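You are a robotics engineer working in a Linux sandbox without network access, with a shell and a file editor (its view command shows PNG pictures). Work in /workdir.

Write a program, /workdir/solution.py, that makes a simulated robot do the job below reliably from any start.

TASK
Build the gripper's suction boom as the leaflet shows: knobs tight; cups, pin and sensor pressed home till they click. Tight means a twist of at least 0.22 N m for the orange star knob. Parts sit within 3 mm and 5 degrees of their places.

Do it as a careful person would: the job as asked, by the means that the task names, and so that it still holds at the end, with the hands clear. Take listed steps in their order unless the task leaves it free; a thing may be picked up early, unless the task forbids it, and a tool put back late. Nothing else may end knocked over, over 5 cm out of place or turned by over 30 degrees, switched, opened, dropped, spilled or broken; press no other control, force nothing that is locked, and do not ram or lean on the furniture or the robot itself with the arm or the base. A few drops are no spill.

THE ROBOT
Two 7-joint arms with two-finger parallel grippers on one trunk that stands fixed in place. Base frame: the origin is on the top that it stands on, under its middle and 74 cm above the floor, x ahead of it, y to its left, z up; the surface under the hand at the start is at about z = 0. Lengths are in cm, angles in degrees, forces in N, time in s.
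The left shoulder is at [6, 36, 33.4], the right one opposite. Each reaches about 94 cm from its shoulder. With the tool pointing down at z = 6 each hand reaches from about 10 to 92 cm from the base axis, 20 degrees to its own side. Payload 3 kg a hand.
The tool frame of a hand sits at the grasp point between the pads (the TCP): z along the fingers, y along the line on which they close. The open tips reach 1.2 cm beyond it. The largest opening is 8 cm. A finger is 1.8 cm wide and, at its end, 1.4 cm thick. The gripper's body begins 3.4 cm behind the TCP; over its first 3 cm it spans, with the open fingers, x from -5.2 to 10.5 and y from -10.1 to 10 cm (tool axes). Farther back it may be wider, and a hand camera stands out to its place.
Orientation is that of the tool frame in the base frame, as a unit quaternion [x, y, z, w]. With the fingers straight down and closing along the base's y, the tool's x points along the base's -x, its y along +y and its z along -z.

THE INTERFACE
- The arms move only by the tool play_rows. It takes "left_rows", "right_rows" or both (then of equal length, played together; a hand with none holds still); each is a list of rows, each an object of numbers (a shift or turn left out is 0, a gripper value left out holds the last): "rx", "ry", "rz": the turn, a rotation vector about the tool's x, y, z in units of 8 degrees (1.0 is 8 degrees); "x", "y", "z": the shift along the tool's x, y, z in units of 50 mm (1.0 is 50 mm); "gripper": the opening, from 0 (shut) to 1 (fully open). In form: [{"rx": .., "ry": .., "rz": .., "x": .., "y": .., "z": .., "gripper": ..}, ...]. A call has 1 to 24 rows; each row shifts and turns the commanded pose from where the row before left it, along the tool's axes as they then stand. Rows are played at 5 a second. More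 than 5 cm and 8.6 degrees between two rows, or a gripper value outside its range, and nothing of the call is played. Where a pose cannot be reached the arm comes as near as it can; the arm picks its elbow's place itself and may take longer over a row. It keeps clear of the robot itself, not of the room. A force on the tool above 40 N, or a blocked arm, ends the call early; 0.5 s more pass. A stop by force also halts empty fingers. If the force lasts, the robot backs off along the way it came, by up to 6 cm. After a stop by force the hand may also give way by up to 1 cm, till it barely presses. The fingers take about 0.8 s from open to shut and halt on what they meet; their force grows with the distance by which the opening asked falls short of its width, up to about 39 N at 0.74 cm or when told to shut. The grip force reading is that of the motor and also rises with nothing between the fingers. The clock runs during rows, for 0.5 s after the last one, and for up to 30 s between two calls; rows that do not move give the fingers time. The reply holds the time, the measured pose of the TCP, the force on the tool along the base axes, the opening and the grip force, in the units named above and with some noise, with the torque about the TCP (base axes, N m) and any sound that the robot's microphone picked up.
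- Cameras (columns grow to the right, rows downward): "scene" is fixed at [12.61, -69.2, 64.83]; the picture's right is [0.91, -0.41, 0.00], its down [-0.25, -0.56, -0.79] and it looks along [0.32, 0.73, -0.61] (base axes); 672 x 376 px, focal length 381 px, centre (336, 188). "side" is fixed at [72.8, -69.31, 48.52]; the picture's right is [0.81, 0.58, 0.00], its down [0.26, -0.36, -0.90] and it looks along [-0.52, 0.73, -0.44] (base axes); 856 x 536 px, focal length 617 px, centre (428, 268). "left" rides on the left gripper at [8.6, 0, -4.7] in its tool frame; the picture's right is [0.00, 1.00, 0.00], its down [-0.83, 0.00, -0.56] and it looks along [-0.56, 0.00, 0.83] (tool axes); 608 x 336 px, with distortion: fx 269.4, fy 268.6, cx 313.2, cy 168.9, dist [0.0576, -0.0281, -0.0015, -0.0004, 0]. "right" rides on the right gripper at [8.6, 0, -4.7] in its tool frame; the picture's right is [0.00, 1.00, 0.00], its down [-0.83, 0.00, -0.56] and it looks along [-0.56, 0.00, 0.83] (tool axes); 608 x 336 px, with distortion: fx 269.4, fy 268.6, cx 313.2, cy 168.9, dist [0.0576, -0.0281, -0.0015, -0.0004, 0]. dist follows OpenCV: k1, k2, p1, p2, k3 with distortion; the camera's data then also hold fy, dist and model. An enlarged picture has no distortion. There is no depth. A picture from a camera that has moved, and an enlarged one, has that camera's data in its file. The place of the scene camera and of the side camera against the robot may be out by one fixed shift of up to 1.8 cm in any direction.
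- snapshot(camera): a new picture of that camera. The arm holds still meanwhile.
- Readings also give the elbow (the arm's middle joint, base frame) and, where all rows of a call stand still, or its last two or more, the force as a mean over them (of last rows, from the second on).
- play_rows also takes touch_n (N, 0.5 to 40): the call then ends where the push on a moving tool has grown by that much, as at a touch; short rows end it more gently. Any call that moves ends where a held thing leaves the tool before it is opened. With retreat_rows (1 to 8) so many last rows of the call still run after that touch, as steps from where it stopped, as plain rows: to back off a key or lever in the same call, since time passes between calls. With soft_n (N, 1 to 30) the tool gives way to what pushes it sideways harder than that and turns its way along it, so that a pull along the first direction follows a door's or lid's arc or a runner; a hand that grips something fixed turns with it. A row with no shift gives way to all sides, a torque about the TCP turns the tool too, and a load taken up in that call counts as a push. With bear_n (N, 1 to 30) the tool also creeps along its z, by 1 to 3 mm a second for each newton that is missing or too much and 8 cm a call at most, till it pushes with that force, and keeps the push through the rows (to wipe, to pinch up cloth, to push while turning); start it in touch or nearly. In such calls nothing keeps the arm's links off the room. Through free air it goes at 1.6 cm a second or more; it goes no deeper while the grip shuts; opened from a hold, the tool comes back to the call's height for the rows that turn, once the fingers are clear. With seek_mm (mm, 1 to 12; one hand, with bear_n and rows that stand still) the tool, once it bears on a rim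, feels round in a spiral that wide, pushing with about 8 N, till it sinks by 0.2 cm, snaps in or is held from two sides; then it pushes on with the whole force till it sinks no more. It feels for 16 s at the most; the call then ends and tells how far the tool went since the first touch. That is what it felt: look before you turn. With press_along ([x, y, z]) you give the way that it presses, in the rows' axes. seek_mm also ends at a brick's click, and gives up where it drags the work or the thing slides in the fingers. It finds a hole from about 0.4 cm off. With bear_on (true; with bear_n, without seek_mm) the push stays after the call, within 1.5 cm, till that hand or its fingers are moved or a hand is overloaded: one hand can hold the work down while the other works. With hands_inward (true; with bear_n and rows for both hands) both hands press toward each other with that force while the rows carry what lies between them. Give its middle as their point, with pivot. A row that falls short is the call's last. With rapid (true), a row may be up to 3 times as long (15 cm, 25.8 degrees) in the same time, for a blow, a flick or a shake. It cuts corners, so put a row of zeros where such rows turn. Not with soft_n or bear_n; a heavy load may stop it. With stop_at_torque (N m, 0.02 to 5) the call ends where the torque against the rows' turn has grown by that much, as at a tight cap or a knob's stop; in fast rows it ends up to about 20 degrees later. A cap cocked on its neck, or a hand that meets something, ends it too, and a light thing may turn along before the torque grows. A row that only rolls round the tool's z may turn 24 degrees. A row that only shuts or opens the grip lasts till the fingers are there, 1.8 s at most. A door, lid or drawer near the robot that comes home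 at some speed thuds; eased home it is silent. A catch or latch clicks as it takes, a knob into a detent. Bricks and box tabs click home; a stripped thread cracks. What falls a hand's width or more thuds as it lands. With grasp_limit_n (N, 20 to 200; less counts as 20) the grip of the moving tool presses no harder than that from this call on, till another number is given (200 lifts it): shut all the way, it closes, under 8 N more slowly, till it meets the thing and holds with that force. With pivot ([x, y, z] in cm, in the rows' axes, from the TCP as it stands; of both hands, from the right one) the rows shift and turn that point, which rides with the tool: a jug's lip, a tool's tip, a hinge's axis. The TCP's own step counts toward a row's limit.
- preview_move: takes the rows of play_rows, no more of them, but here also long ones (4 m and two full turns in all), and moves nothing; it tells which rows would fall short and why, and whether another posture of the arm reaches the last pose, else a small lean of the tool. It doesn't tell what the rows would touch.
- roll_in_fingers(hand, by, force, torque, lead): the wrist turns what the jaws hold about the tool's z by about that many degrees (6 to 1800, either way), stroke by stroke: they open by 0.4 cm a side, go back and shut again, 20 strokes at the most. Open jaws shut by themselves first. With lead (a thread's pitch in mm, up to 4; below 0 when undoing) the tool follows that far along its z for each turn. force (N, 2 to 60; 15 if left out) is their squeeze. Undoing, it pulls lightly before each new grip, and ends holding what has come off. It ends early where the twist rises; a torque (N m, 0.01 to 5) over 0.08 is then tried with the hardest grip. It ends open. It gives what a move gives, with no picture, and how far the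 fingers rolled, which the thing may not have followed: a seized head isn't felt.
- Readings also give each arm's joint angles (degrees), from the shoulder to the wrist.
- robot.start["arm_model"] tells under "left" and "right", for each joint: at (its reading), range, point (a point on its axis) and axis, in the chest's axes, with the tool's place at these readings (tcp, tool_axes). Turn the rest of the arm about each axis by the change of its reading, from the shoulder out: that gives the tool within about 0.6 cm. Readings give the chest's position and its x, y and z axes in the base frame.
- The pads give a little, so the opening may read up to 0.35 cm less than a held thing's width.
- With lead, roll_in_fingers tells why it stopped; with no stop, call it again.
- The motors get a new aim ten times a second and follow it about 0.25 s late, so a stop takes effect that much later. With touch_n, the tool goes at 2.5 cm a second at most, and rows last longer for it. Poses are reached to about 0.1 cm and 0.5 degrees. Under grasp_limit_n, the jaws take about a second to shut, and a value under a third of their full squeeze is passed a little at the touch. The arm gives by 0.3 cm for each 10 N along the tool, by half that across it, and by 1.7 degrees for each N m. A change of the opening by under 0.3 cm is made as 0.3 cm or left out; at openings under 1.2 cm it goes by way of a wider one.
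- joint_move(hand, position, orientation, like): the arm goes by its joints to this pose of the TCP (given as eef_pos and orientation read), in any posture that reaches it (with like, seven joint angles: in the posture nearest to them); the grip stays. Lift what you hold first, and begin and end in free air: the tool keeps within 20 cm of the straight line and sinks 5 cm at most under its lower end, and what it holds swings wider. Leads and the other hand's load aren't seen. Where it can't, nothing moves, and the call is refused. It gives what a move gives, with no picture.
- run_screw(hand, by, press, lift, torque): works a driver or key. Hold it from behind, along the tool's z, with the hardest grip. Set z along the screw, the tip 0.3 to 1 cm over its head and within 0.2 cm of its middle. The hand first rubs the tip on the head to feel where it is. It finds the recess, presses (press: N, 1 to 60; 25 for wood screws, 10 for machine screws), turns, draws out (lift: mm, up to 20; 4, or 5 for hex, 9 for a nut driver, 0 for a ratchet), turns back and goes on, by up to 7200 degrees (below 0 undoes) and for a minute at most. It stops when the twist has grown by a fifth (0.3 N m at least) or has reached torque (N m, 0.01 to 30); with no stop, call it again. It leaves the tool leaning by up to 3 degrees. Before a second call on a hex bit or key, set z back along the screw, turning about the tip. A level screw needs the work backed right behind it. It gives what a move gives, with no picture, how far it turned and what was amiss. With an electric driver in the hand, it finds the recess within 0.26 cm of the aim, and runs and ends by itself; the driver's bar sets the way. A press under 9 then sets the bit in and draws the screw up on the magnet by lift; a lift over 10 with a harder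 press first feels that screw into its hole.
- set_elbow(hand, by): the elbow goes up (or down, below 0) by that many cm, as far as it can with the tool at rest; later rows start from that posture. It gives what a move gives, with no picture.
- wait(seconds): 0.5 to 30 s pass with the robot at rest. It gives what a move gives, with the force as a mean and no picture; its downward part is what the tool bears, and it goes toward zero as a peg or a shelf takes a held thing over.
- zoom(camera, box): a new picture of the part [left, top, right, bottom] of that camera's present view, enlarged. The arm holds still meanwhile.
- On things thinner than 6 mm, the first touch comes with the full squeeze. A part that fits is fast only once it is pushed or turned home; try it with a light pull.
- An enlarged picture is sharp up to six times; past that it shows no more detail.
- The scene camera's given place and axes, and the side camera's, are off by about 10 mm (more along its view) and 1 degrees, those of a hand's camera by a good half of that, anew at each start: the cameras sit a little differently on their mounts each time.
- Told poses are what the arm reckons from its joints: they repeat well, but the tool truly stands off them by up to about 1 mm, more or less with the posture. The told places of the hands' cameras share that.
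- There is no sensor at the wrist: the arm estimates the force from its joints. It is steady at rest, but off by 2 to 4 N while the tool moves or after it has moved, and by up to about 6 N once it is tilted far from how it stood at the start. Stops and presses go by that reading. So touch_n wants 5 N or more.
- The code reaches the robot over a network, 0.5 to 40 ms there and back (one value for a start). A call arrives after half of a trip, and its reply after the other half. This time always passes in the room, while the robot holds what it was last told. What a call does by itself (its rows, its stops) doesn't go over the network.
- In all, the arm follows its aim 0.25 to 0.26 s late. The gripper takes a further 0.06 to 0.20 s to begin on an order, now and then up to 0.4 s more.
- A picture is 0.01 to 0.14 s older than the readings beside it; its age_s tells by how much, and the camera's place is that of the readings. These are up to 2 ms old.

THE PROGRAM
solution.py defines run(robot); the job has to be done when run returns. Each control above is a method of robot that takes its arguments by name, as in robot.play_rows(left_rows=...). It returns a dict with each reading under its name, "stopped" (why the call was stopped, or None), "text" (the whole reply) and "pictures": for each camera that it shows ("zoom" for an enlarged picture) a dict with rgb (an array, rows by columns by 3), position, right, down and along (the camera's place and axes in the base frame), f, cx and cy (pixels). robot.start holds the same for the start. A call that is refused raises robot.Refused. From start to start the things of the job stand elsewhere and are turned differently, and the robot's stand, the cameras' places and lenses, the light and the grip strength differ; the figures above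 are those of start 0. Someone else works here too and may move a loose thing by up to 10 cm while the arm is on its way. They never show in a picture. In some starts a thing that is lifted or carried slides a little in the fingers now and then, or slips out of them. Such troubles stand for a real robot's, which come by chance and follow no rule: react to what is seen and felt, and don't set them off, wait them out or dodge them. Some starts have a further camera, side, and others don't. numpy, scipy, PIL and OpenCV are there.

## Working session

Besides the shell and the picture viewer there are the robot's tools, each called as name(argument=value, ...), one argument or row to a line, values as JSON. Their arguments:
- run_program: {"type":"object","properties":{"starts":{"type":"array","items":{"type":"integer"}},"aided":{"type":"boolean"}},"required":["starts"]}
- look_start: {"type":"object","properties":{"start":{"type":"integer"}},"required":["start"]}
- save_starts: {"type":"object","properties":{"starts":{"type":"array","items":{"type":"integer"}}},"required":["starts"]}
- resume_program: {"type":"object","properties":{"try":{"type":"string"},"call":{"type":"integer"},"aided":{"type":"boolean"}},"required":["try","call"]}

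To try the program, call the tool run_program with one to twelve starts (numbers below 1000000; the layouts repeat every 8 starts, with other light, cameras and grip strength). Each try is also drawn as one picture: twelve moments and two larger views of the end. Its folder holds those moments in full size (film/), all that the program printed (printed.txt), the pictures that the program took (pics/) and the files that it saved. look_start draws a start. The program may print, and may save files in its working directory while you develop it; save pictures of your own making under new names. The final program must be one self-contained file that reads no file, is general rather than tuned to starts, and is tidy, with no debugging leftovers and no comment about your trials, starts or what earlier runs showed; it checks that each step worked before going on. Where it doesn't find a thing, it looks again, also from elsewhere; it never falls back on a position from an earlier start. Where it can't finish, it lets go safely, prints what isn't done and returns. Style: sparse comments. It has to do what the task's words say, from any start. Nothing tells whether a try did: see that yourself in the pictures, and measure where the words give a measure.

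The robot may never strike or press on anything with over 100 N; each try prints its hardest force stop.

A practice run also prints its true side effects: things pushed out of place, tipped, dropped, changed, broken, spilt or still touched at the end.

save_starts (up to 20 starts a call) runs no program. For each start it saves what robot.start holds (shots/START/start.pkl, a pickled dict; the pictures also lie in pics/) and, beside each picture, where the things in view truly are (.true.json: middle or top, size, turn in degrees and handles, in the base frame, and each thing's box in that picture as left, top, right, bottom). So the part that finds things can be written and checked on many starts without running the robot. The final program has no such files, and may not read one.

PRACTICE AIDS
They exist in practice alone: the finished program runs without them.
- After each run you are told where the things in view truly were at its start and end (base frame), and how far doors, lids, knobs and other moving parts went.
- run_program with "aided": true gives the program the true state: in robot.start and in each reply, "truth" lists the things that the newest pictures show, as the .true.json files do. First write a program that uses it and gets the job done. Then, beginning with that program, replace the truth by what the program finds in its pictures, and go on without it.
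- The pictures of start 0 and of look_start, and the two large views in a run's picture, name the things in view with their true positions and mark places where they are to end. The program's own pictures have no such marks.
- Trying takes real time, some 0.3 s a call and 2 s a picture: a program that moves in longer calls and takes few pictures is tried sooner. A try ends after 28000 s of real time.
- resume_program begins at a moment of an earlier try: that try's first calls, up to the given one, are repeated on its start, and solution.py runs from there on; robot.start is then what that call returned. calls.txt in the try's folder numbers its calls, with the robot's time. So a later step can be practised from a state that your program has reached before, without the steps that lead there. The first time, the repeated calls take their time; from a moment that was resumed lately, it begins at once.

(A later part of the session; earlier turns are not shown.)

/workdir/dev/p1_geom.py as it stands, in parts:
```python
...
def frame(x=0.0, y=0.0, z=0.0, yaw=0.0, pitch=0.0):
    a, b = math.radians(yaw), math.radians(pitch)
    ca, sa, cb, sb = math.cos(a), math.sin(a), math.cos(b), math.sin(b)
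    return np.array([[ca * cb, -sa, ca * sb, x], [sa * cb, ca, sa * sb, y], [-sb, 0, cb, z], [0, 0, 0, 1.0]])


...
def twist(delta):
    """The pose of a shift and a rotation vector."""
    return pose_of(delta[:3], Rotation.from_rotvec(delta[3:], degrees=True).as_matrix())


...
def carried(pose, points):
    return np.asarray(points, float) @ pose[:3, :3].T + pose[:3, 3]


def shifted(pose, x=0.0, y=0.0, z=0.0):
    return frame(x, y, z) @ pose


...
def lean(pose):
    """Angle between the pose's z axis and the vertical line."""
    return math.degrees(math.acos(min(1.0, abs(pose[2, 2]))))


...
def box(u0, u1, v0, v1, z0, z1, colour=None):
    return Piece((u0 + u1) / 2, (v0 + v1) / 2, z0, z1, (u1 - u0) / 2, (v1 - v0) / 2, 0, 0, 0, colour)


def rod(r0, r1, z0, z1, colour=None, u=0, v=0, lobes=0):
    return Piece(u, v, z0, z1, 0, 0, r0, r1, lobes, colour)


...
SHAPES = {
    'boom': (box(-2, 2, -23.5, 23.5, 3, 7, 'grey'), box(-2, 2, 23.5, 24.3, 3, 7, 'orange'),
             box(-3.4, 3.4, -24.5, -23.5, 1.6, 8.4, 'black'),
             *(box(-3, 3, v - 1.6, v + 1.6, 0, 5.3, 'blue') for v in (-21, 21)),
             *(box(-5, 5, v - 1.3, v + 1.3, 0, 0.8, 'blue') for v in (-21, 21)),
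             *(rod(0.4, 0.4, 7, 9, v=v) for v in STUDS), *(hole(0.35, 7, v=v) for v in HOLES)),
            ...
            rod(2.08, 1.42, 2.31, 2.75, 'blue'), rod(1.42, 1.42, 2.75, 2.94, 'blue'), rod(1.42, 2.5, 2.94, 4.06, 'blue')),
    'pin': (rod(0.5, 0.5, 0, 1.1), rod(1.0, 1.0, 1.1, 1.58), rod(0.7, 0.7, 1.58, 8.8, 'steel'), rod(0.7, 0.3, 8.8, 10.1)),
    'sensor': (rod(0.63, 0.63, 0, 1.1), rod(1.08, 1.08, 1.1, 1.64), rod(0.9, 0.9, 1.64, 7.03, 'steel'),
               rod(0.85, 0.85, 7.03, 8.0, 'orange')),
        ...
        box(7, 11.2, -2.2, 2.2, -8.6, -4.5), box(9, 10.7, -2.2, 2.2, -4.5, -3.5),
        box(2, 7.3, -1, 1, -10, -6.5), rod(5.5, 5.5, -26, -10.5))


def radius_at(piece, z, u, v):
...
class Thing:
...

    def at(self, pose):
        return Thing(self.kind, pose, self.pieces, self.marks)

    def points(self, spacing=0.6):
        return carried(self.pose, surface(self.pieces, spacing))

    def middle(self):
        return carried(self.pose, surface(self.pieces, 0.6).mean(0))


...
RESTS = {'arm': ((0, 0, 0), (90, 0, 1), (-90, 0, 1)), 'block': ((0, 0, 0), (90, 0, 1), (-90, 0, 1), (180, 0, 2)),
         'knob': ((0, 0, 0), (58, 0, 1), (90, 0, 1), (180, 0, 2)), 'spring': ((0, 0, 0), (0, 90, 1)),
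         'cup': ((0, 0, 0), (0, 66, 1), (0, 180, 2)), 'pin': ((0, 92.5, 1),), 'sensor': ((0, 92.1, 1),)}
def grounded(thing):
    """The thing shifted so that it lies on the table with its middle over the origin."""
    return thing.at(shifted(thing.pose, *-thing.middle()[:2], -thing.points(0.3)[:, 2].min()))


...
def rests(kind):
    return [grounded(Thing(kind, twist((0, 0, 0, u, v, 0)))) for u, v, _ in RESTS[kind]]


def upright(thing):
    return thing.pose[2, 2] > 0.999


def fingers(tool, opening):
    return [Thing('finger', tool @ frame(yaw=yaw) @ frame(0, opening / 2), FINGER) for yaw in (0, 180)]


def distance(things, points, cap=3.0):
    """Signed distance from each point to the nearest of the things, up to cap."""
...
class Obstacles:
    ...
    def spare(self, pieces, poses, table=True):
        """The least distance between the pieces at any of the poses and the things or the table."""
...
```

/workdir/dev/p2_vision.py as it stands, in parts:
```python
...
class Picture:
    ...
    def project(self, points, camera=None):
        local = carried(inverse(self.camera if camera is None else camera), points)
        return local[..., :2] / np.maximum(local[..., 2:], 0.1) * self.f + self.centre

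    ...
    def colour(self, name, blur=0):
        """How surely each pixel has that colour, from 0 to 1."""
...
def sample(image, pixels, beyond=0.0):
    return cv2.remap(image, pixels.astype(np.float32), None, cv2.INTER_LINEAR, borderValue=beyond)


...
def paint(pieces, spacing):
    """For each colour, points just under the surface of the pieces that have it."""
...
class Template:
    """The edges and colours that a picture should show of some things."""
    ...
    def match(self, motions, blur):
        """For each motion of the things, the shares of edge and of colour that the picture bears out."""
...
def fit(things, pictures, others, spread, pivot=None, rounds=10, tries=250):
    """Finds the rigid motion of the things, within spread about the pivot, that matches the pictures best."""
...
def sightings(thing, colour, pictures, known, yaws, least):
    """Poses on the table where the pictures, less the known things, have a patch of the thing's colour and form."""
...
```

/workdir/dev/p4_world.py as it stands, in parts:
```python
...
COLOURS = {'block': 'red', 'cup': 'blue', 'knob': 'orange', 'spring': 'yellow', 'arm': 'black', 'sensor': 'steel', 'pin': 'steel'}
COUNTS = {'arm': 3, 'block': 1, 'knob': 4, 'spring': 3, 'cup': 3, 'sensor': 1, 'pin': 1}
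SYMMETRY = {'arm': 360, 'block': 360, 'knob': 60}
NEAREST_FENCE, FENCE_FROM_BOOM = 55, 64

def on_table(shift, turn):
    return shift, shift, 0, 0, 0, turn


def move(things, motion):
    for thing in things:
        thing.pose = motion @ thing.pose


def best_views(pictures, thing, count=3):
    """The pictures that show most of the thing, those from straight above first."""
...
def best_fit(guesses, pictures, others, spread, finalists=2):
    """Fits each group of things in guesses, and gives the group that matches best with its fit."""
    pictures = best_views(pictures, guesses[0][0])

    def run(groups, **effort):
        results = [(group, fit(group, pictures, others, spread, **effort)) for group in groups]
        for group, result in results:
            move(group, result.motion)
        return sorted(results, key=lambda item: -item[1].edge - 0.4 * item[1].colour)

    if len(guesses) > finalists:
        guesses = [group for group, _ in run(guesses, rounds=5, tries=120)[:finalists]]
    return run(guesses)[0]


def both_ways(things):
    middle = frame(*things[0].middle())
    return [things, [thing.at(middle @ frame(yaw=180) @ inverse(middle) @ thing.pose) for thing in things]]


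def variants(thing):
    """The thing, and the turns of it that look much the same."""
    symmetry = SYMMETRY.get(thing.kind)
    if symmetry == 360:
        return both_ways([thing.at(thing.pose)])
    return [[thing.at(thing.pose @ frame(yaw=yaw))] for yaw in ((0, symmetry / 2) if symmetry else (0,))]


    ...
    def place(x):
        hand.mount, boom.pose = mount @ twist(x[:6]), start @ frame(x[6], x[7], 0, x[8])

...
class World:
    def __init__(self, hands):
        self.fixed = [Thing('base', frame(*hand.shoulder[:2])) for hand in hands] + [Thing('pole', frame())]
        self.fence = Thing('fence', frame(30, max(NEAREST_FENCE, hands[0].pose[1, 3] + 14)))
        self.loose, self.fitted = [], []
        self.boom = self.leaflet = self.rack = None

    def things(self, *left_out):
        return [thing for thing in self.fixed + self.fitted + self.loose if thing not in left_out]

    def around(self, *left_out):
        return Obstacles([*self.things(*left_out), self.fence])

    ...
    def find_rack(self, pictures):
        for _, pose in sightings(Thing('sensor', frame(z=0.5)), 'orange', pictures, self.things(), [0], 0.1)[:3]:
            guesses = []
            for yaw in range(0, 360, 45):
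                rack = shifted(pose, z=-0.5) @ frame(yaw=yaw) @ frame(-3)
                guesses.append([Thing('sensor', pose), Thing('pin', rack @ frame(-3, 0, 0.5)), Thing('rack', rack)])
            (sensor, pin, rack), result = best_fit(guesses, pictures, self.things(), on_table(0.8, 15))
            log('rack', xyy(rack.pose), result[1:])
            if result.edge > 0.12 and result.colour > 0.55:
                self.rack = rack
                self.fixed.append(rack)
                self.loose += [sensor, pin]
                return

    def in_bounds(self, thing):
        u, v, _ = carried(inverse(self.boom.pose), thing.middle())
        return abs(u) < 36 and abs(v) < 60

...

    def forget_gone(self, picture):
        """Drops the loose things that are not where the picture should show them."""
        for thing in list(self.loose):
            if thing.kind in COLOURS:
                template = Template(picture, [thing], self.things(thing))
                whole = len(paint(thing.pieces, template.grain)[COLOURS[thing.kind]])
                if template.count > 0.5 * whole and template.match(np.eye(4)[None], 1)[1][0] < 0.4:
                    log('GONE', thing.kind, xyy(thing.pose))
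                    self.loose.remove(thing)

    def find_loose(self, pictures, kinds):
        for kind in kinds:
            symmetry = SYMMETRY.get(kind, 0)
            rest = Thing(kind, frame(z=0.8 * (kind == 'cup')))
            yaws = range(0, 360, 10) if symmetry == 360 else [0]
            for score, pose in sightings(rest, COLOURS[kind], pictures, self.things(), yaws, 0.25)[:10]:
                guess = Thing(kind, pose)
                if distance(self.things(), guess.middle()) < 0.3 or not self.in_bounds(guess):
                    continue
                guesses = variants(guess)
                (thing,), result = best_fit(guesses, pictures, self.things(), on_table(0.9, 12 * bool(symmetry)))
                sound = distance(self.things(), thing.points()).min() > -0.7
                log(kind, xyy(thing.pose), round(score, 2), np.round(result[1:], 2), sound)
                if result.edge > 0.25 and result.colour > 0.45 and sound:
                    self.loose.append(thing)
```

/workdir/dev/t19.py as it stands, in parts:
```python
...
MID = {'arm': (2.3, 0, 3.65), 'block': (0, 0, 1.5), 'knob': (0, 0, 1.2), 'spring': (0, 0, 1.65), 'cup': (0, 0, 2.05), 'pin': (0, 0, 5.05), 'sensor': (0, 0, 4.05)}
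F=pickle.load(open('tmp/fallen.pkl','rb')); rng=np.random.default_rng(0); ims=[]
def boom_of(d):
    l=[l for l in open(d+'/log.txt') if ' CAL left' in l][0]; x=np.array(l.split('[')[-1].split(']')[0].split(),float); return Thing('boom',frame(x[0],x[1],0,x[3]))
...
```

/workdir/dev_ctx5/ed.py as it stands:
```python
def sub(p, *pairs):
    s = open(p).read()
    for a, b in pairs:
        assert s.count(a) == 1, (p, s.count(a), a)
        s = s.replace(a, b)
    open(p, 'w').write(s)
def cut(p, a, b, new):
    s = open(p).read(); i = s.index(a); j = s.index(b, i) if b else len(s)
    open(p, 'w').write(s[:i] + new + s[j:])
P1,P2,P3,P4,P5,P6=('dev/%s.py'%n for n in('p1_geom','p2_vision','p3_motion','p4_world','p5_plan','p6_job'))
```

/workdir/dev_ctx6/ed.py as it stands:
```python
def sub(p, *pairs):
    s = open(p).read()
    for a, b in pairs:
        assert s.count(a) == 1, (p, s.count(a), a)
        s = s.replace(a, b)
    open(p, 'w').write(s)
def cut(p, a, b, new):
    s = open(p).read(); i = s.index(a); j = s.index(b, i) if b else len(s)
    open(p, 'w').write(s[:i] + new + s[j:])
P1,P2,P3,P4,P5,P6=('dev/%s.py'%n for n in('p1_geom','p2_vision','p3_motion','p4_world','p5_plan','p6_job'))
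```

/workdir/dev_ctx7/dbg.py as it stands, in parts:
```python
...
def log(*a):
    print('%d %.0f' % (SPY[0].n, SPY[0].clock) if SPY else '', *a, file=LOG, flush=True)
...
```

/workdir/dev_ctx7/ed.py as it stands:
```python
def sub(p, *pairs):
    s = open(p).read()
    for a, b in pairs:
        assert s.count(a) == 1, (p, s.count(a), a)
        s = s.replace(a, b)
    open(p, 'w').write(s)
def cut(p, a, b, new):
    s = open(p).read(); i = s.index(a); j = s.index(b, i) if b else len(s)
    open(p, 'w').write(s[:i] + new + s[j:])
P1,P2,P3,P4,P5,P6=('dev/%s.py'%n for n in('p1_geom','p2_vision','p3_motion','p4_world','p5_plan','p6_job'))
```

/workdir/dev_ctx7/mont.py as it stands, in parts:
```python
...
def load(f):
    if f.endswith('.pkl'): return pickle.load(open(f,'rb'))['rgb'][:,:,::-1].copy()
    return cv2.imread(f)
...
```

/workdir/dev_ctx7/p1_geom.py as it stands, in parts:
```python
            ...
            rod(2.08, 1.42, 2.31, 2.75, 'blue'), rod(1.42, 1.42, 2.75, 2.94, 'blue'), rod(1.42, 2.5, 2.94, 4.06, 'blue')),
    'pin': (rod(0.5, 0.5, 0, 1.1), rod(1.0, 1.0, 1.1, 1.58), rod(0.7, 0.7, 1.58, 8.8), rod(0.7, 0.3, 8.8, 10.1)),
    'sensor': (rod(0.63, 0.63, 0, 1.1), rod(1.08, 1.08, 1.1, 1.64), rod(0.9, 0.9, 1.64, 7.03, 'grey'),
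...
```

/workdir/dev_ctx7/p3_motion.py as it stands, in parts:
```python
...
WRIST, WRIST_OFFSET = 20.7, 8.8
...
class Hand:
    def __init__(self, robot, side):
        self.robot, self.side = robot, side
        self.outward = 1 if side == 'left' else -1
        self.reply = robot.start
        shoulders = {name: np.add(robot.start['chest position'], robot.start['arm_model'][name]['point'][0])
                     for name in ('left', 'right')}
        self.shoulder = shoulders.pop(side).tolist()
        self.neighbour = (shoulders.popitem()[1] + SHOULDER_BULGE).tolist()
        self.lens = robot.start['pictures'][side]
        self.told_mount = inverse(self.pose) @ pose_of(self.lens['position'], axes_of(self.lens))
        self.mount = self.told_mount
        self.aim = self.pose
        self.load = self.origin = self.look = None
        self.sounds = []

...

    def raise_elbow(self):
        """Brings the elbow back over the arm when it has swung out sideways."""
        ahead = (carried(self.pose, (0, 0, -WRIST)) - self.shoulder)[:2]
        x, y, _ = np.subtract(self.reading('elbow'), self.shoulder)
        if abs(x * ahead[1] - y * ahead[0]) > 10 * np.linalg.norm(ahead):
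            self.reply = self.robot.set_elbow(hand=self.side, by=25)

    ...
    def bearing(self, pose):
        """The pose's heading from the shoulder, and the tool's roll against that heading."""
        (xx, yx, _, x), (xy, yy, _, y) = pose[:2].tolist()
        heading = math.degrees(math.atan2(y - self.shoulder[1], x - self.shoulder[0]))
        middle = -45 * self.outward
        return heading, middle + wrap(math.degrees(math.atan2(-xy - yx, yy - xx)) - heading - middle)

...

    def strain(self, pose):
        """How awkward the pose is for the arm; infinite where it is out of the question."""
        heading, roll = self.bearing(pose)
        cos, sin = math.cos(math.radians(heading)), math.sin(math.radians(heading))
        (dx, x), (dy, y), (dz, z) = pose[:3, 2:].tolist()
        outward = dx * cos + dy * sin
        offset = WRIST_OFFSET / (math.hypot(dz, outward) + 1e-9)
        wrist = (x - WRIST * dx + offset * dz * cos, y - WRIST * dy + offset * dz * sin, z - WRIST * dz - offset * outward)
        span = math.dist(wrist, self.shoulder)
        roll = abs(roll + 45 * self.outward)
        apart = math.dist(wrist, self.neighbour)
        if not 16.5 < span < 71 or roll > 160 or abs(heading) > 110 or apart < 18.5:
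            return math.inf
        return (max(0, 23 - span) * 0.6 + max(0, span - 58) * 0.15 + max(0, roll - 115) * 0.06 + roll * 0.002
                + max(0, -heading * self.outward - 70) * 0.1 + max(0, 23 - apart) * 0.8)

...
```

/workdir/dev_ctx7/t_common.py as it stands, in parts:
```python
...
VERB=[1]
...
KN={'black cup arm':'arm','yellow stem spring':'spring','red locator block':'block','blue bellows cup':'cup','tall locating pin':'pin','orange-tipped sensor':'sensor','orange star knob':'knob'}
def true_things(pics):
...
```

View /workdir/tmp/a.png

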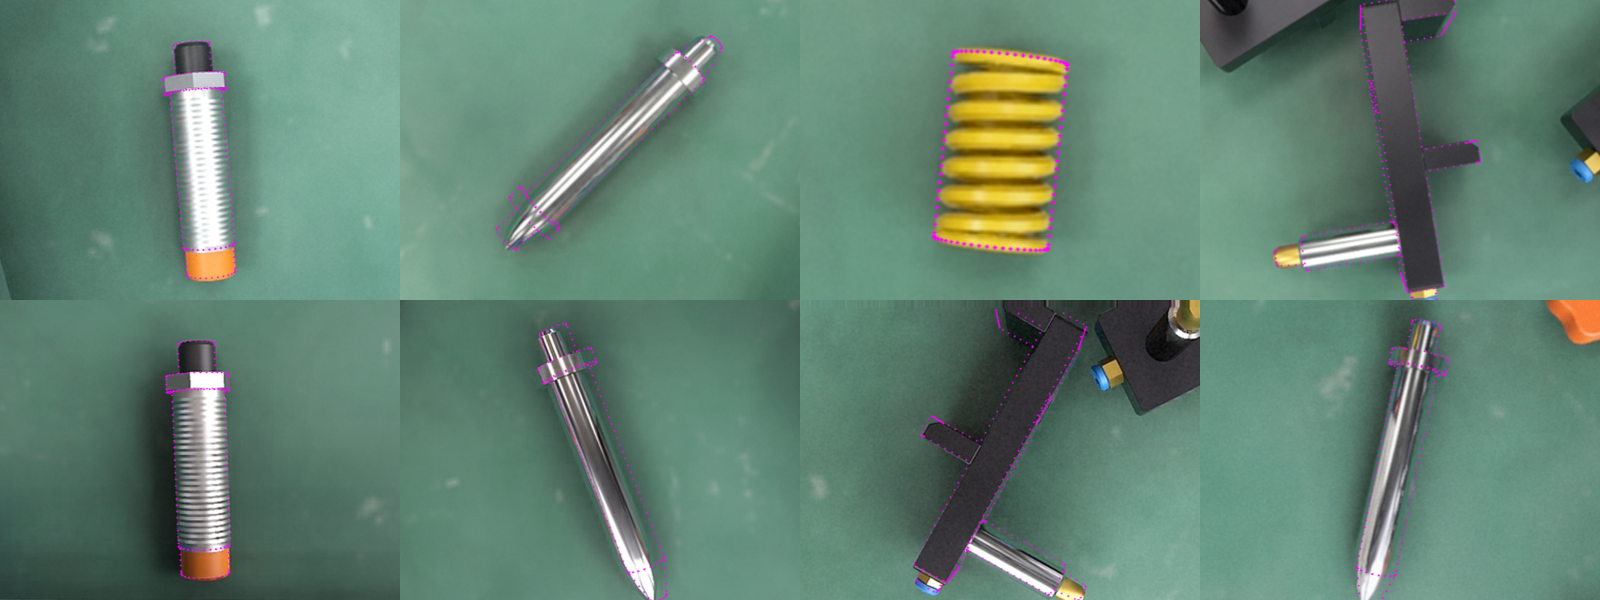

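```bash
cd /workdir && export OMP_NUM_THREADS=1 OPENBLAS_NUM_THREADS=1 && cat > dev/t21.py <<'EOF'
src=open('dev/t19.py').read().split('for a,b in')[0]; exec(src)
S={'old':SHAPES['pin'],
 'all':(rod(0.5, 0.5, 0, 1.1,'steel'), rod(0.95, 0.95, 1.1, 1.58,'steel'), rod(0.7, 0.7, 1.58, 8.6,'steel'), rod(0.7, 0.15, 8.6, 10.1,'steel')),
 'thin':(rod(0.42, 0.42, 0, 1.1,'steel'), rod(0.92, 0.92, 1.1, 1.58,'steel'), rod(0.52, 0.52, 1.58, 8.6,'steel'), rod(0.52, 0.1, 8.6, 10.1,'steel')),
 'mid':(rod(0.45, 0.45, 0, 1.1,'steel'), rod(0.92, 0.92, 1.1, 1.58,'steel'), rod(0.6, 0.6, 1.58, 8.6,'steel'), rod(0.6, 0.1, 8.6, 10.1,'steel'))}
base=rests('pin')[0].pose
for a,b in list(zip(F[::2],F[1::2])):
    kind,t=a[1],b[3]
    if kind!='pin': continue
    pics=[load(a[0]),load(b[0])]; others=[boom_of(a[0].rsplit('/',1)[0])]; xy=np.array(t['centre'][:2])
    for name,sh in S.items():
        out=[]
        for y in (90,270,0,180):
            th=Thing('pin',frame(*xy,0,y+t['yaw'])@base,sh); r=fit([th],pics,others,on_table(.5,6)); move([th],r.motion)
            if r.colour>.4:
                c=lambda z:np.mean([sample(p.colour('steel'),p.project(carried(th.pose,[(0,s*w,z+dz) for s in(-1,1) for w in(.6,.7,.8) for dz in(-.1,0,.1)]))[None]).mean() for p in pics])
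                out.append((y,round(r.edge,2),round(r.colour,2),(carried(th.pose,MID[kind])-t['centre'])[:2].round(2),'wing %.2f'%c(1.34)))
        print(name,out)
    print()
# upright
for f in ['runs/032_start12','runs/032_start2','runs/032_start23','runs/030_start14','runs/030_start18','runs/030_start19']:
    L=open(f+'/log.txt').read().split('\n'); i=[k for k,l in enumerate(L) if 'EXAMINE pin' in l][0]
    names=[l.split()[3] for l in L[:i] if ' PIC ' in l][-1:]+[l.split()[3] for l in L[i:] if ' PIC ' in l][:2]
    for n in names:
        p=load(f+'/'+n+'.pkl'); t=[t for t in p.truth if 'pin' in t['name'].split()][0]; out=[]
        for name,sh in S.items():
            th=Thing('pin',frame(*t['centre'][:2],.5),sh); r=fit([th],[p],[Thing('rack',frame(t['centre'][0]+3,t['centre'][1]))],on_table(.3,0)); out.append('%s %.2f %.2f %s'%(name,r.edge,r.colour,r.motion[:2,3].round(2)))
        print(out)
EOF
python dev/t21.py
```

```text
old [(90, 0.13, 0.82, array([0.05, 0.28]), 'wing 0.11'), (270, 0.16, 0.64, array([ 0.36, -0.08]), 'wing 0.50')]
all [(90, 0.12, 0.69, array([-0.08,  0.25]), 'wing 0.10'), (270, 0.18, 0.63, array([ 0.34, -0.11]), 'wing 0.50')]
thin [(90, 0.16, 0.84, array([0.21, 0.21]), 'wing 0.19'), (270, 0.16, 0.97, array([ 0.04, -0.01]), 'wing 0.79')]
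mid [(90, 0.16, 0.85, array([-0.  ,  0.17]), 'wing 0.00'), (270, 0.14, 0.89, array([-0.05,  0.01]), 'wing 0.78')]

old [(90, 0.13, 0.68, array([-0.24, -0.36]), 'wing 0.34'), (270, 0.16, 0.64, array([-0.29, -0.11]), 'wing 0.50')]
all [(90, 0.15, 0.67, array([-0.24, -0.27]), 'wing 0.35'), (270, 0.16, 0.68, array([-0.28, -0.02]), 'wing 0.51')]
thin [(90, 0.14, 0.89, array([-0.09, -0.17]), 'wing 0.01'), (270, 0.16, 0.95, array([-0.11, -0.  ]), 'wing 0.58')]
mid [(90, 0.14, 0.83, array([-0.13, -0.27]), 'wing 0.02'), (270, 0.15, 0.86, array([-0.15, -0.01]), 'wing 0.65')]

old [(90, 0.15, 0.78, array([-0.11, -0.11]), 'wing 0.20'), (270, 0.19, 0.74, array([-0.1 ,  0.01]), 'wing 0.47')]
all [(90, 0.16, 0.77, array([-0.12, -0.16]), 'wing 0.22'), (270, 0.18, 0.74, array([-0.12,  0.12]), 'wing 0.48')]
thin [(90, 0.2, 0.9, array([ 0.06, -0.23]), 'wing 0.01'), (270, 0.23, 0.94, array([ 0.05, -0.02]), 'wing 0.48')]
mid [(90, 0.17, 0.9, array([-0.04, -0.2 ]), 'wing 0.06'), (270, 0.19, 0.92, array([-0.04, -0.01]), 'wing 0.43')]

['old 0.28 1.00 [ 0.02 -0.02]', 'all 0.03 0.68 [0.54 0.15]', 'thin 0.08 0.45 [0.3  0.33]', 'mid 0.11 0.61 [0.32 0.38]']
['old 0.29 0.39 [-0.02 -0.03]', 'all 0.28 0.58 [-0.03 -0.05]', 'thin 0.26 0.64 [0.37 0.29]', 'mid 0.24 0.59 [0.3  0.31]']
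['old 0.34 0.57 [-0.11 -0.11]', 'all 0.30 0.65 [-0.08 -0.06]', 'thin 0.27 0.75 [0.44 0.47]', 'mid 0.25 0.73 [0.21 0.25]']
['old 0.22 1.00 [-0.04 -0.04]', 'all 0.01 0.86 [ 0.86 -0.36]', 'thin 0.03 0.94 [0.83 0.37]', 'mid 0.04 0.77 [ 0.69 -0.45]']
['old 0.32 0.44 [-0.21  0.1 ]', 'all 0.32 0.64 [-0.13  0.06]', 'thin 0.25 0.63 [ 0.05 -0.22]', 'mid 0.26 0.65 [-0.23  0.  ]']
['old 0.35 0.68 [-0.29  0.15]', 'all 0.32 0.72 [-0.24  0.12]', 'thin 0.25 0.76 [ 0.09 -0.24]', 'mid 0.28 0.77 [ 0.   -0.11]']
['old 0.22 1.00 [-0.03 -0.01]', 'all 0.04 0.76 [0.6  0.33]', 'thin 0.03 0.97 [0.95 0.52]', 'mid 0.04 0.91 [0.66 0.34]']
['old 0.28 0.49 [-0.1   0.07]', 'all 0.28 0.66 [-0.3   0.18]', 'thin 0.19 0.72 [-0.13  0.3 ]', 'mid 0.24 0.71 [-0.01  0.11]']
['old 0.34 0.73 [-0.18  0.18]', 'all 0.31 0.74 [-0.09  0.13]', 'thin 0.30 0.77 [ 0.23 -0.23]', 'mid 0.28 0.76 [ 0.18 -0.12]']
['old 0.22 1.00 [ 0.08 -0.05]', 'all 0.05 0.75 [0.76 0.43]', 'thin 0.02 0.68 [ 0.81 -0.17]', 'mid 0.04 0.73 [0.64 0.34]']
['old 0.14 0.90 [-0.76  0.9 ]', 'all 0.29 0.39 [0.03 0.  ]', 'thin 0.16 0.96 [0.74 1.12]', 'mid 0.13 0.85 [-0.28  1.  ]']
['old 0.12 0.42 [-0.23  0.12]', 'all 0.24 0.47 [0.   0.04]', 'thin 0.15 0.46 [-0.23  0.25]', 'mid 0.19 0.60 [-0.73  0.24]']
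['old 0.26 1.00 [-0.01 -0.01]', 'all 0.04 0.85 [ 1.03 -0.4 ]', 'thin 0.01 0.89 [ 1.01 -0.14]', 'mid 0.04 0.90 [ 1.05 -0.31]']
['old 0.11 1.00 [-0.5  -0.59]', 'all 0.08 0.95 [-1.24 -0.11]', 'thin 0.10 0.83 [-1.41  0.36]', 'mid 0.10 0.95 [-1.33  0.12]']
['old 0.12 0.92 [-0.19 -0.41]', 'all 0.07 0.98 [-1.24  0.35]', 'thin 0.10 1.00 [-1.06  0.51]', 'mid 0.09 0.98 [-1.06  0.14]']
['old 0.21 1.00 [-0.02 -0.05]', 'all 0.07 0.82 [ 0.78 -0.5 ]', 'thin 0.03 0.95 [0.94 0.13]', 'mid 0.07 0.96 [1.   0.15]']
['old 0.11 0.93 [-0.17 -0.72]', 'all 0.28 0.54 [-0.03 -0.05]', 'thin 0.05 1.00 [ 0.98 -0.66]', 'mid 0.07 1.00 [ 1.14 -0.59]']
['old 0.15 0.66 [-0.1  -0.42]', 'all 0.25 0.62 [-0.02 -0.08]', 'thin 0.15 0.97 [-1.43 -0.77]', 'mid 0.15 0.97 [-1.36 -0.11]']
```

```bash
cd /workdir && export OMP_NUM_THREADS=1 OPENBLAS_NUM_THREADS=1 && python - <<'EOF'
exec(open('dev/ed.py').read())
# ---------- shapes
sub(P1,
("rod(0.7, 0.7, 1.58, 8.8, 'steel'), rod(0.7, 0.3, 8.8, 10.1)),","rod(0.7, 0.7, 1.58, 8.8), rod(0.7, 0.3, 8.8, 10.1)),"),
("""    'sensor': (rod(0.63,""","""    # The flanks of the lying pin mirror the table, so it looks thinner than it is.
    'lying pin': (rod(0.42, 0.42, 0, 1.1, 'steel'), rod(0.95, 0.95, 1.1, 1.58, 'steel'), rod(0.54, 0.54, 1.58, 8.6, 'steel'),
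                  rod(0.54, 0.1, 8.6, 10.1, 'steel')),
    'sensor': (rod(0.63,"""),
("""        box(2, 7.3, -1, 1, -10, -6.5), rod(5.5, 5.5, -26, -10.5))
""","""        box(2, 7.3, -1, 1, -10, -6.5), rod(5.5, 5.5, -26, -10.5))
WRIST_HOUSING = (rod(7, 11, -6, -2), rod(11, 11, -2, 5))
"""),
("return [grounded(Thing(kind, twist((0, 0, 0, u, v, 0)))) for u, v, _ in RESTS[kind]]",
 "return [grounded(Thing(kind, twist((0, 0, 0, u, v, 0)), SHAPES.get('lying ' + kind))) for u, v, _ in RESTS[kind]]"),
("""def fingers(tool, opening):""","""def heading_of(thing):
    \"\"\"The direction in which a part points: that of its axis where it lies, else that of its u.\"\"\"
    x, y = thing.pose[:2, 2 if lean(thing.pose) > 20 else 0]
    return math.degrees(math.atan2(y, x))


def fingers(tool, opening):"""),
("""    def at(self, pose):
        return Thing(self.kind, pose, self.pieces, self.marks)
""","""    def at(self, pose):
        return Thing(self.kind, pose, self.pieces, self.marks)

    def moved(self, motion):
        return self.at(motion @ self.pose)
"""))
# ---------- hand
cut(P3,"    def strain(self, pose):","        span = math.dist(wrist, self.shoulder)",
'''    def wrist(self, pose):
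        (dx, x), (dy, y), (dz, z) = pose[:3, 2:].tolist()
        heading = math.atan2(y - self.shoulder[1], x - self.shoulder[0])
        cos, sin = math.cos(heading), math.sin(heading)
        outward = dx * cos + dy * sin
        offset = WRIST_OFFSET / (math.hypot(dz, outward) + 1e-9)
        return x - WRIST * dx + offset * dz * cos, y - WRIST * dy + offset * dz * sin, z - WRIST * dz - offset * outward

    def room(self, around, poses, opening):
        """The least distance that the hand and its wrist have to spare at these poses."""
        least = around.room(poses, opening)
        leaning = [frame(*self.wrist(pose)) for pose in poses if lean(pose) > 20] if least > 0 else []
        return min(least, around.spare(WRIST_HOUSING, leaning) - 0.5) if leaning else least

    def strain(self, pose):
        """How awkward the pose is for the arm; infinite where it is out of the question."""
        heading, roll = self.bearing(pose)
        wrist = self.wrist(pose)
''')
sub(P3,("+ max(0, -heading * self.outward - 70) * 0.1 + max(0, 23 - apart) * 0.8)",
        "+ max(0, -heading * self.outward - 70) * 0.1 + max(0, 23 - apart) * 0.8 + max(0, 15 - wrist[2]) * 0.5)"),
("self.load = self.origin = self.look = None","self.load = self.origin = self.look = self.held_width = None"),
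("""    def raise_elbow(self):
        \"\"\"Brings the elbow back over the arm when it has swung out sideways.\"\"\"""","""    def raise_elbow(self, slack=10):
        \"\"\"Brings the elbow back over the arm when it has swung out sideways.\"\"\""""),
("> 10 * np.linalg.norm(ahead)","> slack * np.linalg.norm(ahead)"))
# ---------- world
sub(P4,
("""NEAREST_FENCE, FENCE""","""LONG = ('arm', 'block', 'sensor', 'pin')
NEAREST_FENCE, FENCE"""),
("""    symmetry = SYMMETRY.get(thing.kind)
    if symmetry == 360:""","""    symmetry = SYMMETRY.get(thing.kind) if upright(thing) else None
    if symmetry == 360:"""),
("""        guesses = [group for group, _ in run(guesses, rounds=5, tries=120)[:finalists]]
    return run(guesses)[0]
""","""        guesses = [group for group, _ in run(guesses, rounds=5, tries=120)[:finalists]]
    return run(guesses)[0]


def convincing(kind, result, strictness=1.0):
    least = {'pin': 0.11, 'sensor': 0.15, 'arm': 0.15, 'spring': 0.17}.get(kind, 0.22)
    return result.edge > least * strictness and result.colour > 0.45 and result.length > 2


def yaw_spread(thing, turn):
    return turn if thing.kind in SYMMETRY or lean(thing.pose) > 3 else 0
"""),
("        self.loose, self.fitted = [], []\n","        self.loose, self.fitted, self.homes = [], [], []\n"),
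("""                self.loose += [sensor, pin]
""","""                self.loose += [sensor, pin]
                self.homes += [thing.at(shifted(home.pose)) for thing in (sensor, pin) for home in (sensor, pin)]
"""),
("return abs(u) < 36 and abs(v) < 60","return abs(u) < 48 and abs(v) < 66"),
)
cut(P4,"    def forget_gone(self","    def find_loose(",
'''    def forget_gone(self, picture):
        """Drops the loose things that are not where the picture should show them."""
        for thing in list(self.loose):
            template = Template(picture, [thing], self.things(thing))
            whole = sum(map(len, paint(thing.pieces, template.grain).values()))
            if template.count > 0.5 * whole and template.match(np.eye(4)[None], 1)[1][0] < 0.4:
                log('GONE', thing.kind, xyy(thing.pose))
                self.loose.remove(thing)

''')
sub(P4,("""    def find_loose(self, pictures, kinds):
        for kind in kinds:
""","""    def find_standing(self, pictures, kinds):
        \"\"\"Finds the parts that stand upright on the table or on their strip.\"\"\"
        for kind in [kind for kind in kinds if kind not in ('sensor', 'pin')]:
"""))
open(P4,'a').write('''
    def is_new(self, thing):
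        return self.in_bounds(thing) and all(math.dist(thing.middle(), other.middle()) > 1.6
                                             for other in self.loose + self.fitted if other.kind == thing.kind)

    def leads(self, kind, pictures, places):
        """Where the pictures suggest that a missing part is, on the table, on the boom or at one of the places; best first."""
        colour = COLOURS[kind]
        alike = {'steel', 'grey', 'black'} if colour in ('steel', 'black') else {colour}
        high = [Thing('', thing.pose, pieces) for thing in self.things()
                if (pieces := tuple(piece for piece in thing.pieces
                                    if piece.colour in alike or thing.pose[2, 3] + piece.z1 > 8.4))]
        patches = []
        for level, known in ((0, self.things()), (7, high)):
            for rest in rests(kind):
                yaws = range(0, 360, 12) if kind in LONG or lean(rest.pose) > 3 else [0]
                patches += [(score - level / 70, rest.at(pose))
                            for score, pose in sightings(rest.moved(frame(z=level)), colour, pictures, known, yaws, 0.12)[:12]
                            if not level or distance([self.boom, *self.fitted], rest.at(pose).middle(), 4.0) < 3]
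        guesses = []
        for _, guess in sorted(patches, key=lambda patch: -patch[0]):
            rivals = sum(math.dist(guess.middle(), other.middle()) < 3 for other in guesses)
            if rivals < len(RESTS[kind]) and self.is_new(guess):
                guesses.append(guess)
        guesses = guesses[:12] + [place.at(place.pose) for place in self.homes + places if place.kind == kind and self.is_new(place)]
        results = []
        for guess in guesses:
            result = fit([guess], best_views(pictures, guess), self.things(), on_table(0.5, yaw_spread(guess, 10)), rounds=6, tries=150)
            if convincing(kind, result, 0.5) and self.is_new(guess.moved(result.motion)):
                results.append((result.edge + 0.4 * result.colour * bool(paint(guess.pieces, 1.0)), guess.moved(result.motion)))
        log('LEADS', kind, [(round(s, 2), g.middle().round(1).tolist(), round(lean(g.pose))) for s, g in sorted(results, key=lambda r: -r[0])[:6]])
        return [guess for _, guess in sorted(results, key=lambda result: -result[0])]

    def recognise(self, lead, pictures):
        """The part as close pictures show it near the lead, however it lies, and the fit."""
        kind, others = lead.kind, self.things(lead)
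        x, y, z = lead.middle()
        heights = np.arange(z + 0.4, 0, -0.2).round(1)
        under = distance(others, np.c_[heights * 0 + x, heights * 0 + y, heights]) < 0
        guesses = [lead.moved(frame(z=lift)) for lift in ((0, 0.7) if upright(lead) and z > 5 else (0,))]
        for level, rest in product({0, heights[under].max(initial=0)}, rests(kind)):
            turns = (0, 180) if kind in LONG else range(0, 360, 45) if lean(rest.pose) > 3 else (0, 30)[:1 + (kind == 'knob')]
            along = 0 if kind in ('sensor', 'pin') and not upright(lead) else 0
            x0, y0 = lead.pose[:2, 0 if kind in SYMMETRY else 2]
            yaw = math.degrees(math.atan2(y0, x0))
            guesses += [rest.moved(frame(x, y, level, yaw + turn)) for turn in turns]
        spread = on_table(0.6, 8 if kind in LONG else 18)
        (found,), result = best_fit([[guess] for guess in guesses], pictures, others, spread, 4)
        if kind != 'pin' and not convincing(kind, result, 1.4):
            tipped = [[found.moved(frame(*found.middle()) @ twist(np.r_[0, 0, 0.3, turn]) @ frame(*-found.middle()))]
                      for turn in np.vstack([np.eye(3), -np.eye(3)]) * 18]
            (askew,), free = best_fit(tipped, pictures, others, (0.4, 0.4, 0.4, 14, 14, 14))
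            log('ASKEW', xyy(askew.pose), np.round(free[1:], 2))
            if free.edge > 1.5 * result.edge and askew.points()[:, 2].min() > -0.2:
                found, result = askew, free
        log('RECOGNISE', kind, found.middle(), xyy(found.pose)[3:], np.round(result[1:], 2))
        return found, result
''')
sub(P4,("            along = 0 if kind in ('sensor', 'pin') and not upright(lead) else 0\n",""))
EOF
cat > dev/t22.py <<'EOF'
exec(open('dev/t_common.py').read())
import re
MID = {'arm': (2.3, 0, 3.65), 'block': (0, 0, 1.5), 'knob': (0, 0, 1.2), 'spring': (0, 0, 1.65), 'cup': (0, 0, 2.05), 'pin': (0, 0, 5.05), 'sensor': (0, 0, 4.05)}
def xyy(T): return np.r_[T[:3, 3], np.degrees(np.arctan2(T[1, 0], T[0, 0])), np.degrees(np.arccos(np.clip(T[2, 2], -1, 1)))]
class HH: 
    def __init__(s,y): s.shoulder=[6,y,33.4]; s.pose=frame(45,26)
def nums(s): return np.array(s.split(),float)
def world_of(d):
    T=open(d+'/log.txt').read(); W=World([HH(36),HH(-36)])
    x=nums(re.findall(r"CAL left.*\[(.*?)\]",T)[0]); W.boom=Thing('boom',frame(x[0],x[1],0,x[3]))
    l=nums(re.findall(r"leaflet \[(.*?)\]",T)[-1]); r=nums(re.findall(r"rack \[(.*?)\]",T)[-1])
    W.rack=Thing('rack',frame(*r[:4])); W.fixed+=[W.boom,Thing('leaflet',frame(*l[:4],30)),W.rack]+[Thing('strip',W.boom.pose@frame(13,v)) for v in(-22,-30,-38)]
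    W.homes=[Thing(k,W.rack.pose@frame(u,0,.5)) for k in('pin','sensor') for u in(-3,3)]+[Thing('cup',W.boom.pose@frame(13,v,.8)) for v in(-22,-30,-38)]
    return W,T
if __name__=='__main__':
  VERB[0]=0
  for d in sys.argv[1:]:
    W,T=world_of(d); names=re.findall(r"PIC (p\d+)",T.split('OVERVIEW')[1])[:8]; pics=[load(f'{d}/{n}.pkl') for n in names]
    truth={}
    for p in pics:
        for t in p.truth:
            if t['name'] in KN and t['centre'][2]>-1: truth[KN[t['name']],round(t['centre'][0]),round(t['centre'][1])]=t
    W.fitted=[t for t in true_things(pics) if t.kind in('arm','block') and t.pose[2,3]>4]
    seats=[Thing(k,a.pose@frame(5,0,z)) for a in W.fitted if a.kind=='arm' for k,z in(('spring',3),('cup',6.4))]
    print(d)
    for kind in COUNTS:
        ts=[t for k,t in truth.items() if k[0]==kind and not(kind in('arm','block') and t['centre'][2]>5)]
        out=[]; t0=time.time()
        for n in range(len(ts)):
            L=W.leads(kind,pics,seats); hit=None
            for rank,g in enumerate(L):
                m=carried(g.pose,MID[kind]); t=min(ts,key=lambda t:math.dist(m,t['centre']))
                if math.dist(m,t['centre'])<2: hit=t; ts.remove(t); W.loose.append(g); out.append('r%d e%.1f t%d/%d'%(rank,math.dist(m,t['centre']),xyy(g.pose)[4],t['tilt'])); break
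            if not hit: break
        if out or ts: print('  ',kind,out,'MISSED',[(t['centre'],t['tilt']) for t in ts],'%.0fs'%(time.time()-t0),flush=True)
EOF
python dev/t22.py runs/032_start12 runs/032_start2 runs/033_start8 runs/033_start15 > tmp/o1.txt 2>&1 & python dev/t22.py runs/032_start23 runs/033_start10 runs/033_start12 runs/033_start9 > tmp/o2.txt 2>&1; wait; cat tmp/o1.txt tmp/o2.txt
```

```text
runs/032_start12
   arm ['r0 e0.1 t0/0', 'r0 e0.0 t89/90', 'r0 e0.8 t0/0'] MISSED [] 15s
   block ['r0 e0.1 t0/0'] MISSED [] 5s
   knob ['r0 e0.1 t0/0', 'r0 e0.1 t0/0', 'r0 e0.1 t58/60', 'r0 e0.2 t0/180'] MISSED [] 13s
   spring ['r0 e0.0 t89/90', 'r0 e0.0 t89/90', 'r0 e0.1 t0/0'] MISSED [] 6s
   cup ['r0 e0.1 t0/0', 'r0 e0.1 t66/66', 'r0 e0.1 t65/66'] MISSED [] 23s
   sensor ['r0 e0.1 t92/93'] MISSED [] 2s
   pin ['r2 e0.1 t92/93'] MISSED [] 2s
runs/032_start2
   arm ['r0 e0.1 t0/0', 'r0 e0.1 t89/90', 'r0 e0.9 t0/0'] MISSED [] 12s
   block ['r0 e0.1 t0/0'] MISSED [] 5s
   knob ['r0 e0.1 t0/0', 'r0 e0.1 t180/180', 'r0 e0.1 t58/58', 'r0 e0.1 t180/180'] MISSED [] 13s
   spring ['r0 e0.1 t0/0', 'r0 e0.0 t89/90', 'r0 e0.0 t89/90'] MISSED [] 3s
   cup ['r0 e0.2 t65/66', 'r0 e0.1 t66/66', 'r0 e0.2 t65/66'] MISSED [] 34s
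   sensor ['r0 e0.1 t92/93'] MISSED [] 2s
   pin ['r3 e0.2 t92/93'] MISSED [] 2s
runs/033_start8
   knob ['r0 e0.1 t89/90', 'r0 e0.1 t180/180', 'r0 e0.2 t0/0', 'r0 e0.1 t89/90'] MISSED [] 13s
   spring ['r0 e0.2 t0/3', 'r0 e0.1 t0/0', 'r0 e0.1 t89/90'] MISSED [] 5s
   cup ['r0 e0.2 t0/0', 'r0 e0.2 t0/3', 'r0 e0.0 t65/66'] MISSED [] 40s
   sensor ['r1 e0.2 t92/93'] MISSED [] 2s
   pin ['r6 e0.1 t0/0'] MISSED [] 2s
runs/033_start15
   knob ['r0 e0.1 t0/0', 'r0 e0.1 t0/0', 'r0 e0.1 t0/0', 'r0 e0.1 t0/0'] MISSED [] 13s
   spring ['r0 e0.1 t0/0', 'r0 e0.2 t0/3', 'r0 e1.3 t0/0'] MISSED [] 6s
   cup ['r0 e0.2 t180/176', 'r0 e0.4 t65/81', 'r0 e0.1 t65/66'] MISSED [] 34s
   sensor ['r0 e0.7 t92/93'] MISSED [] 2s
   pin ['r6 e0.1 t0/0'] MISSED [] 2s
runs/032_start23
   arm ['r0 e0.1 t0/0', 'r0 e0.9 t0/0', 'r0 e0.8 t0/0'] MISSED [] 13s
   block ['r0 e0.0 t89/90'] MISSED [] 3s
   knob ['r0 e0.1 t0/0', 'r0 e0.1 t180/180', 'r0 e0.1 t180/180', 'r0 e0.4 t58/90'] MISSED [] 13s
   spring ['r0 e0.1 t0/0', 'r0 e0.0 t89/90', 'r0 e0.1 t89/90'] MISSED [] 3s
   cup ['r0 e0.1 t0/0', 'r0 e0.1 t0/0', 'r0 e0.1 t0/0'] MISSED [] 30s
   sensor ['r0 e0.1 t92/93'] MISSED [] 2s
   pin ['r0 e0.2 t92/93'] MISSED [] 2s
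runs/033_start10
   knob ['r0 e0.1 t0/0', 'r0 e0.5 t0/60', 'r0 e0.1 t89/90', 'r0 e0.8 t0/140'] MISSED [] 13s
   spring ['r0 e0.0 t89/90', 'r0 e0.1 t89/90', 'r0 e0.0 t89/90'] MISSED [] 5s
   cup ['r0 e0.1 t0/0', 'r0 e0.1 t180/180', 'r0 e0.5 t65/81'] MISSED [] 39s
   sensor ['r0 e0.1 t92/93'] MISSED [] 2s
   pin ['r1 e0.3 t92/93'] MISSED [] 2s
runs/033_start12
   knob ['r0 e0.1 t0/0', 'r0 e0.1 t58/60', 'r0 e0.1 t89/90'] MISSED [([30.3, 0.2, 1.2], 0)] 12s
   spring ['r0 e0.2 t0/3', 'r0 e0.1 t89/90', 'r0 e0.1 t0/180'] MISSED [] 7s
   cup ['r0 e0.1 t0/0', 'r0 e0.3 t180/175'] MISSED [([40.7, -28.3, 2.2], 81)] 26s
   sensor ['r1 e0.3 t92/93'] MISSED [] 2s
   pin ['r0 e0.0 t92/93'] MISSED [] 2s
runs/033_start9
```

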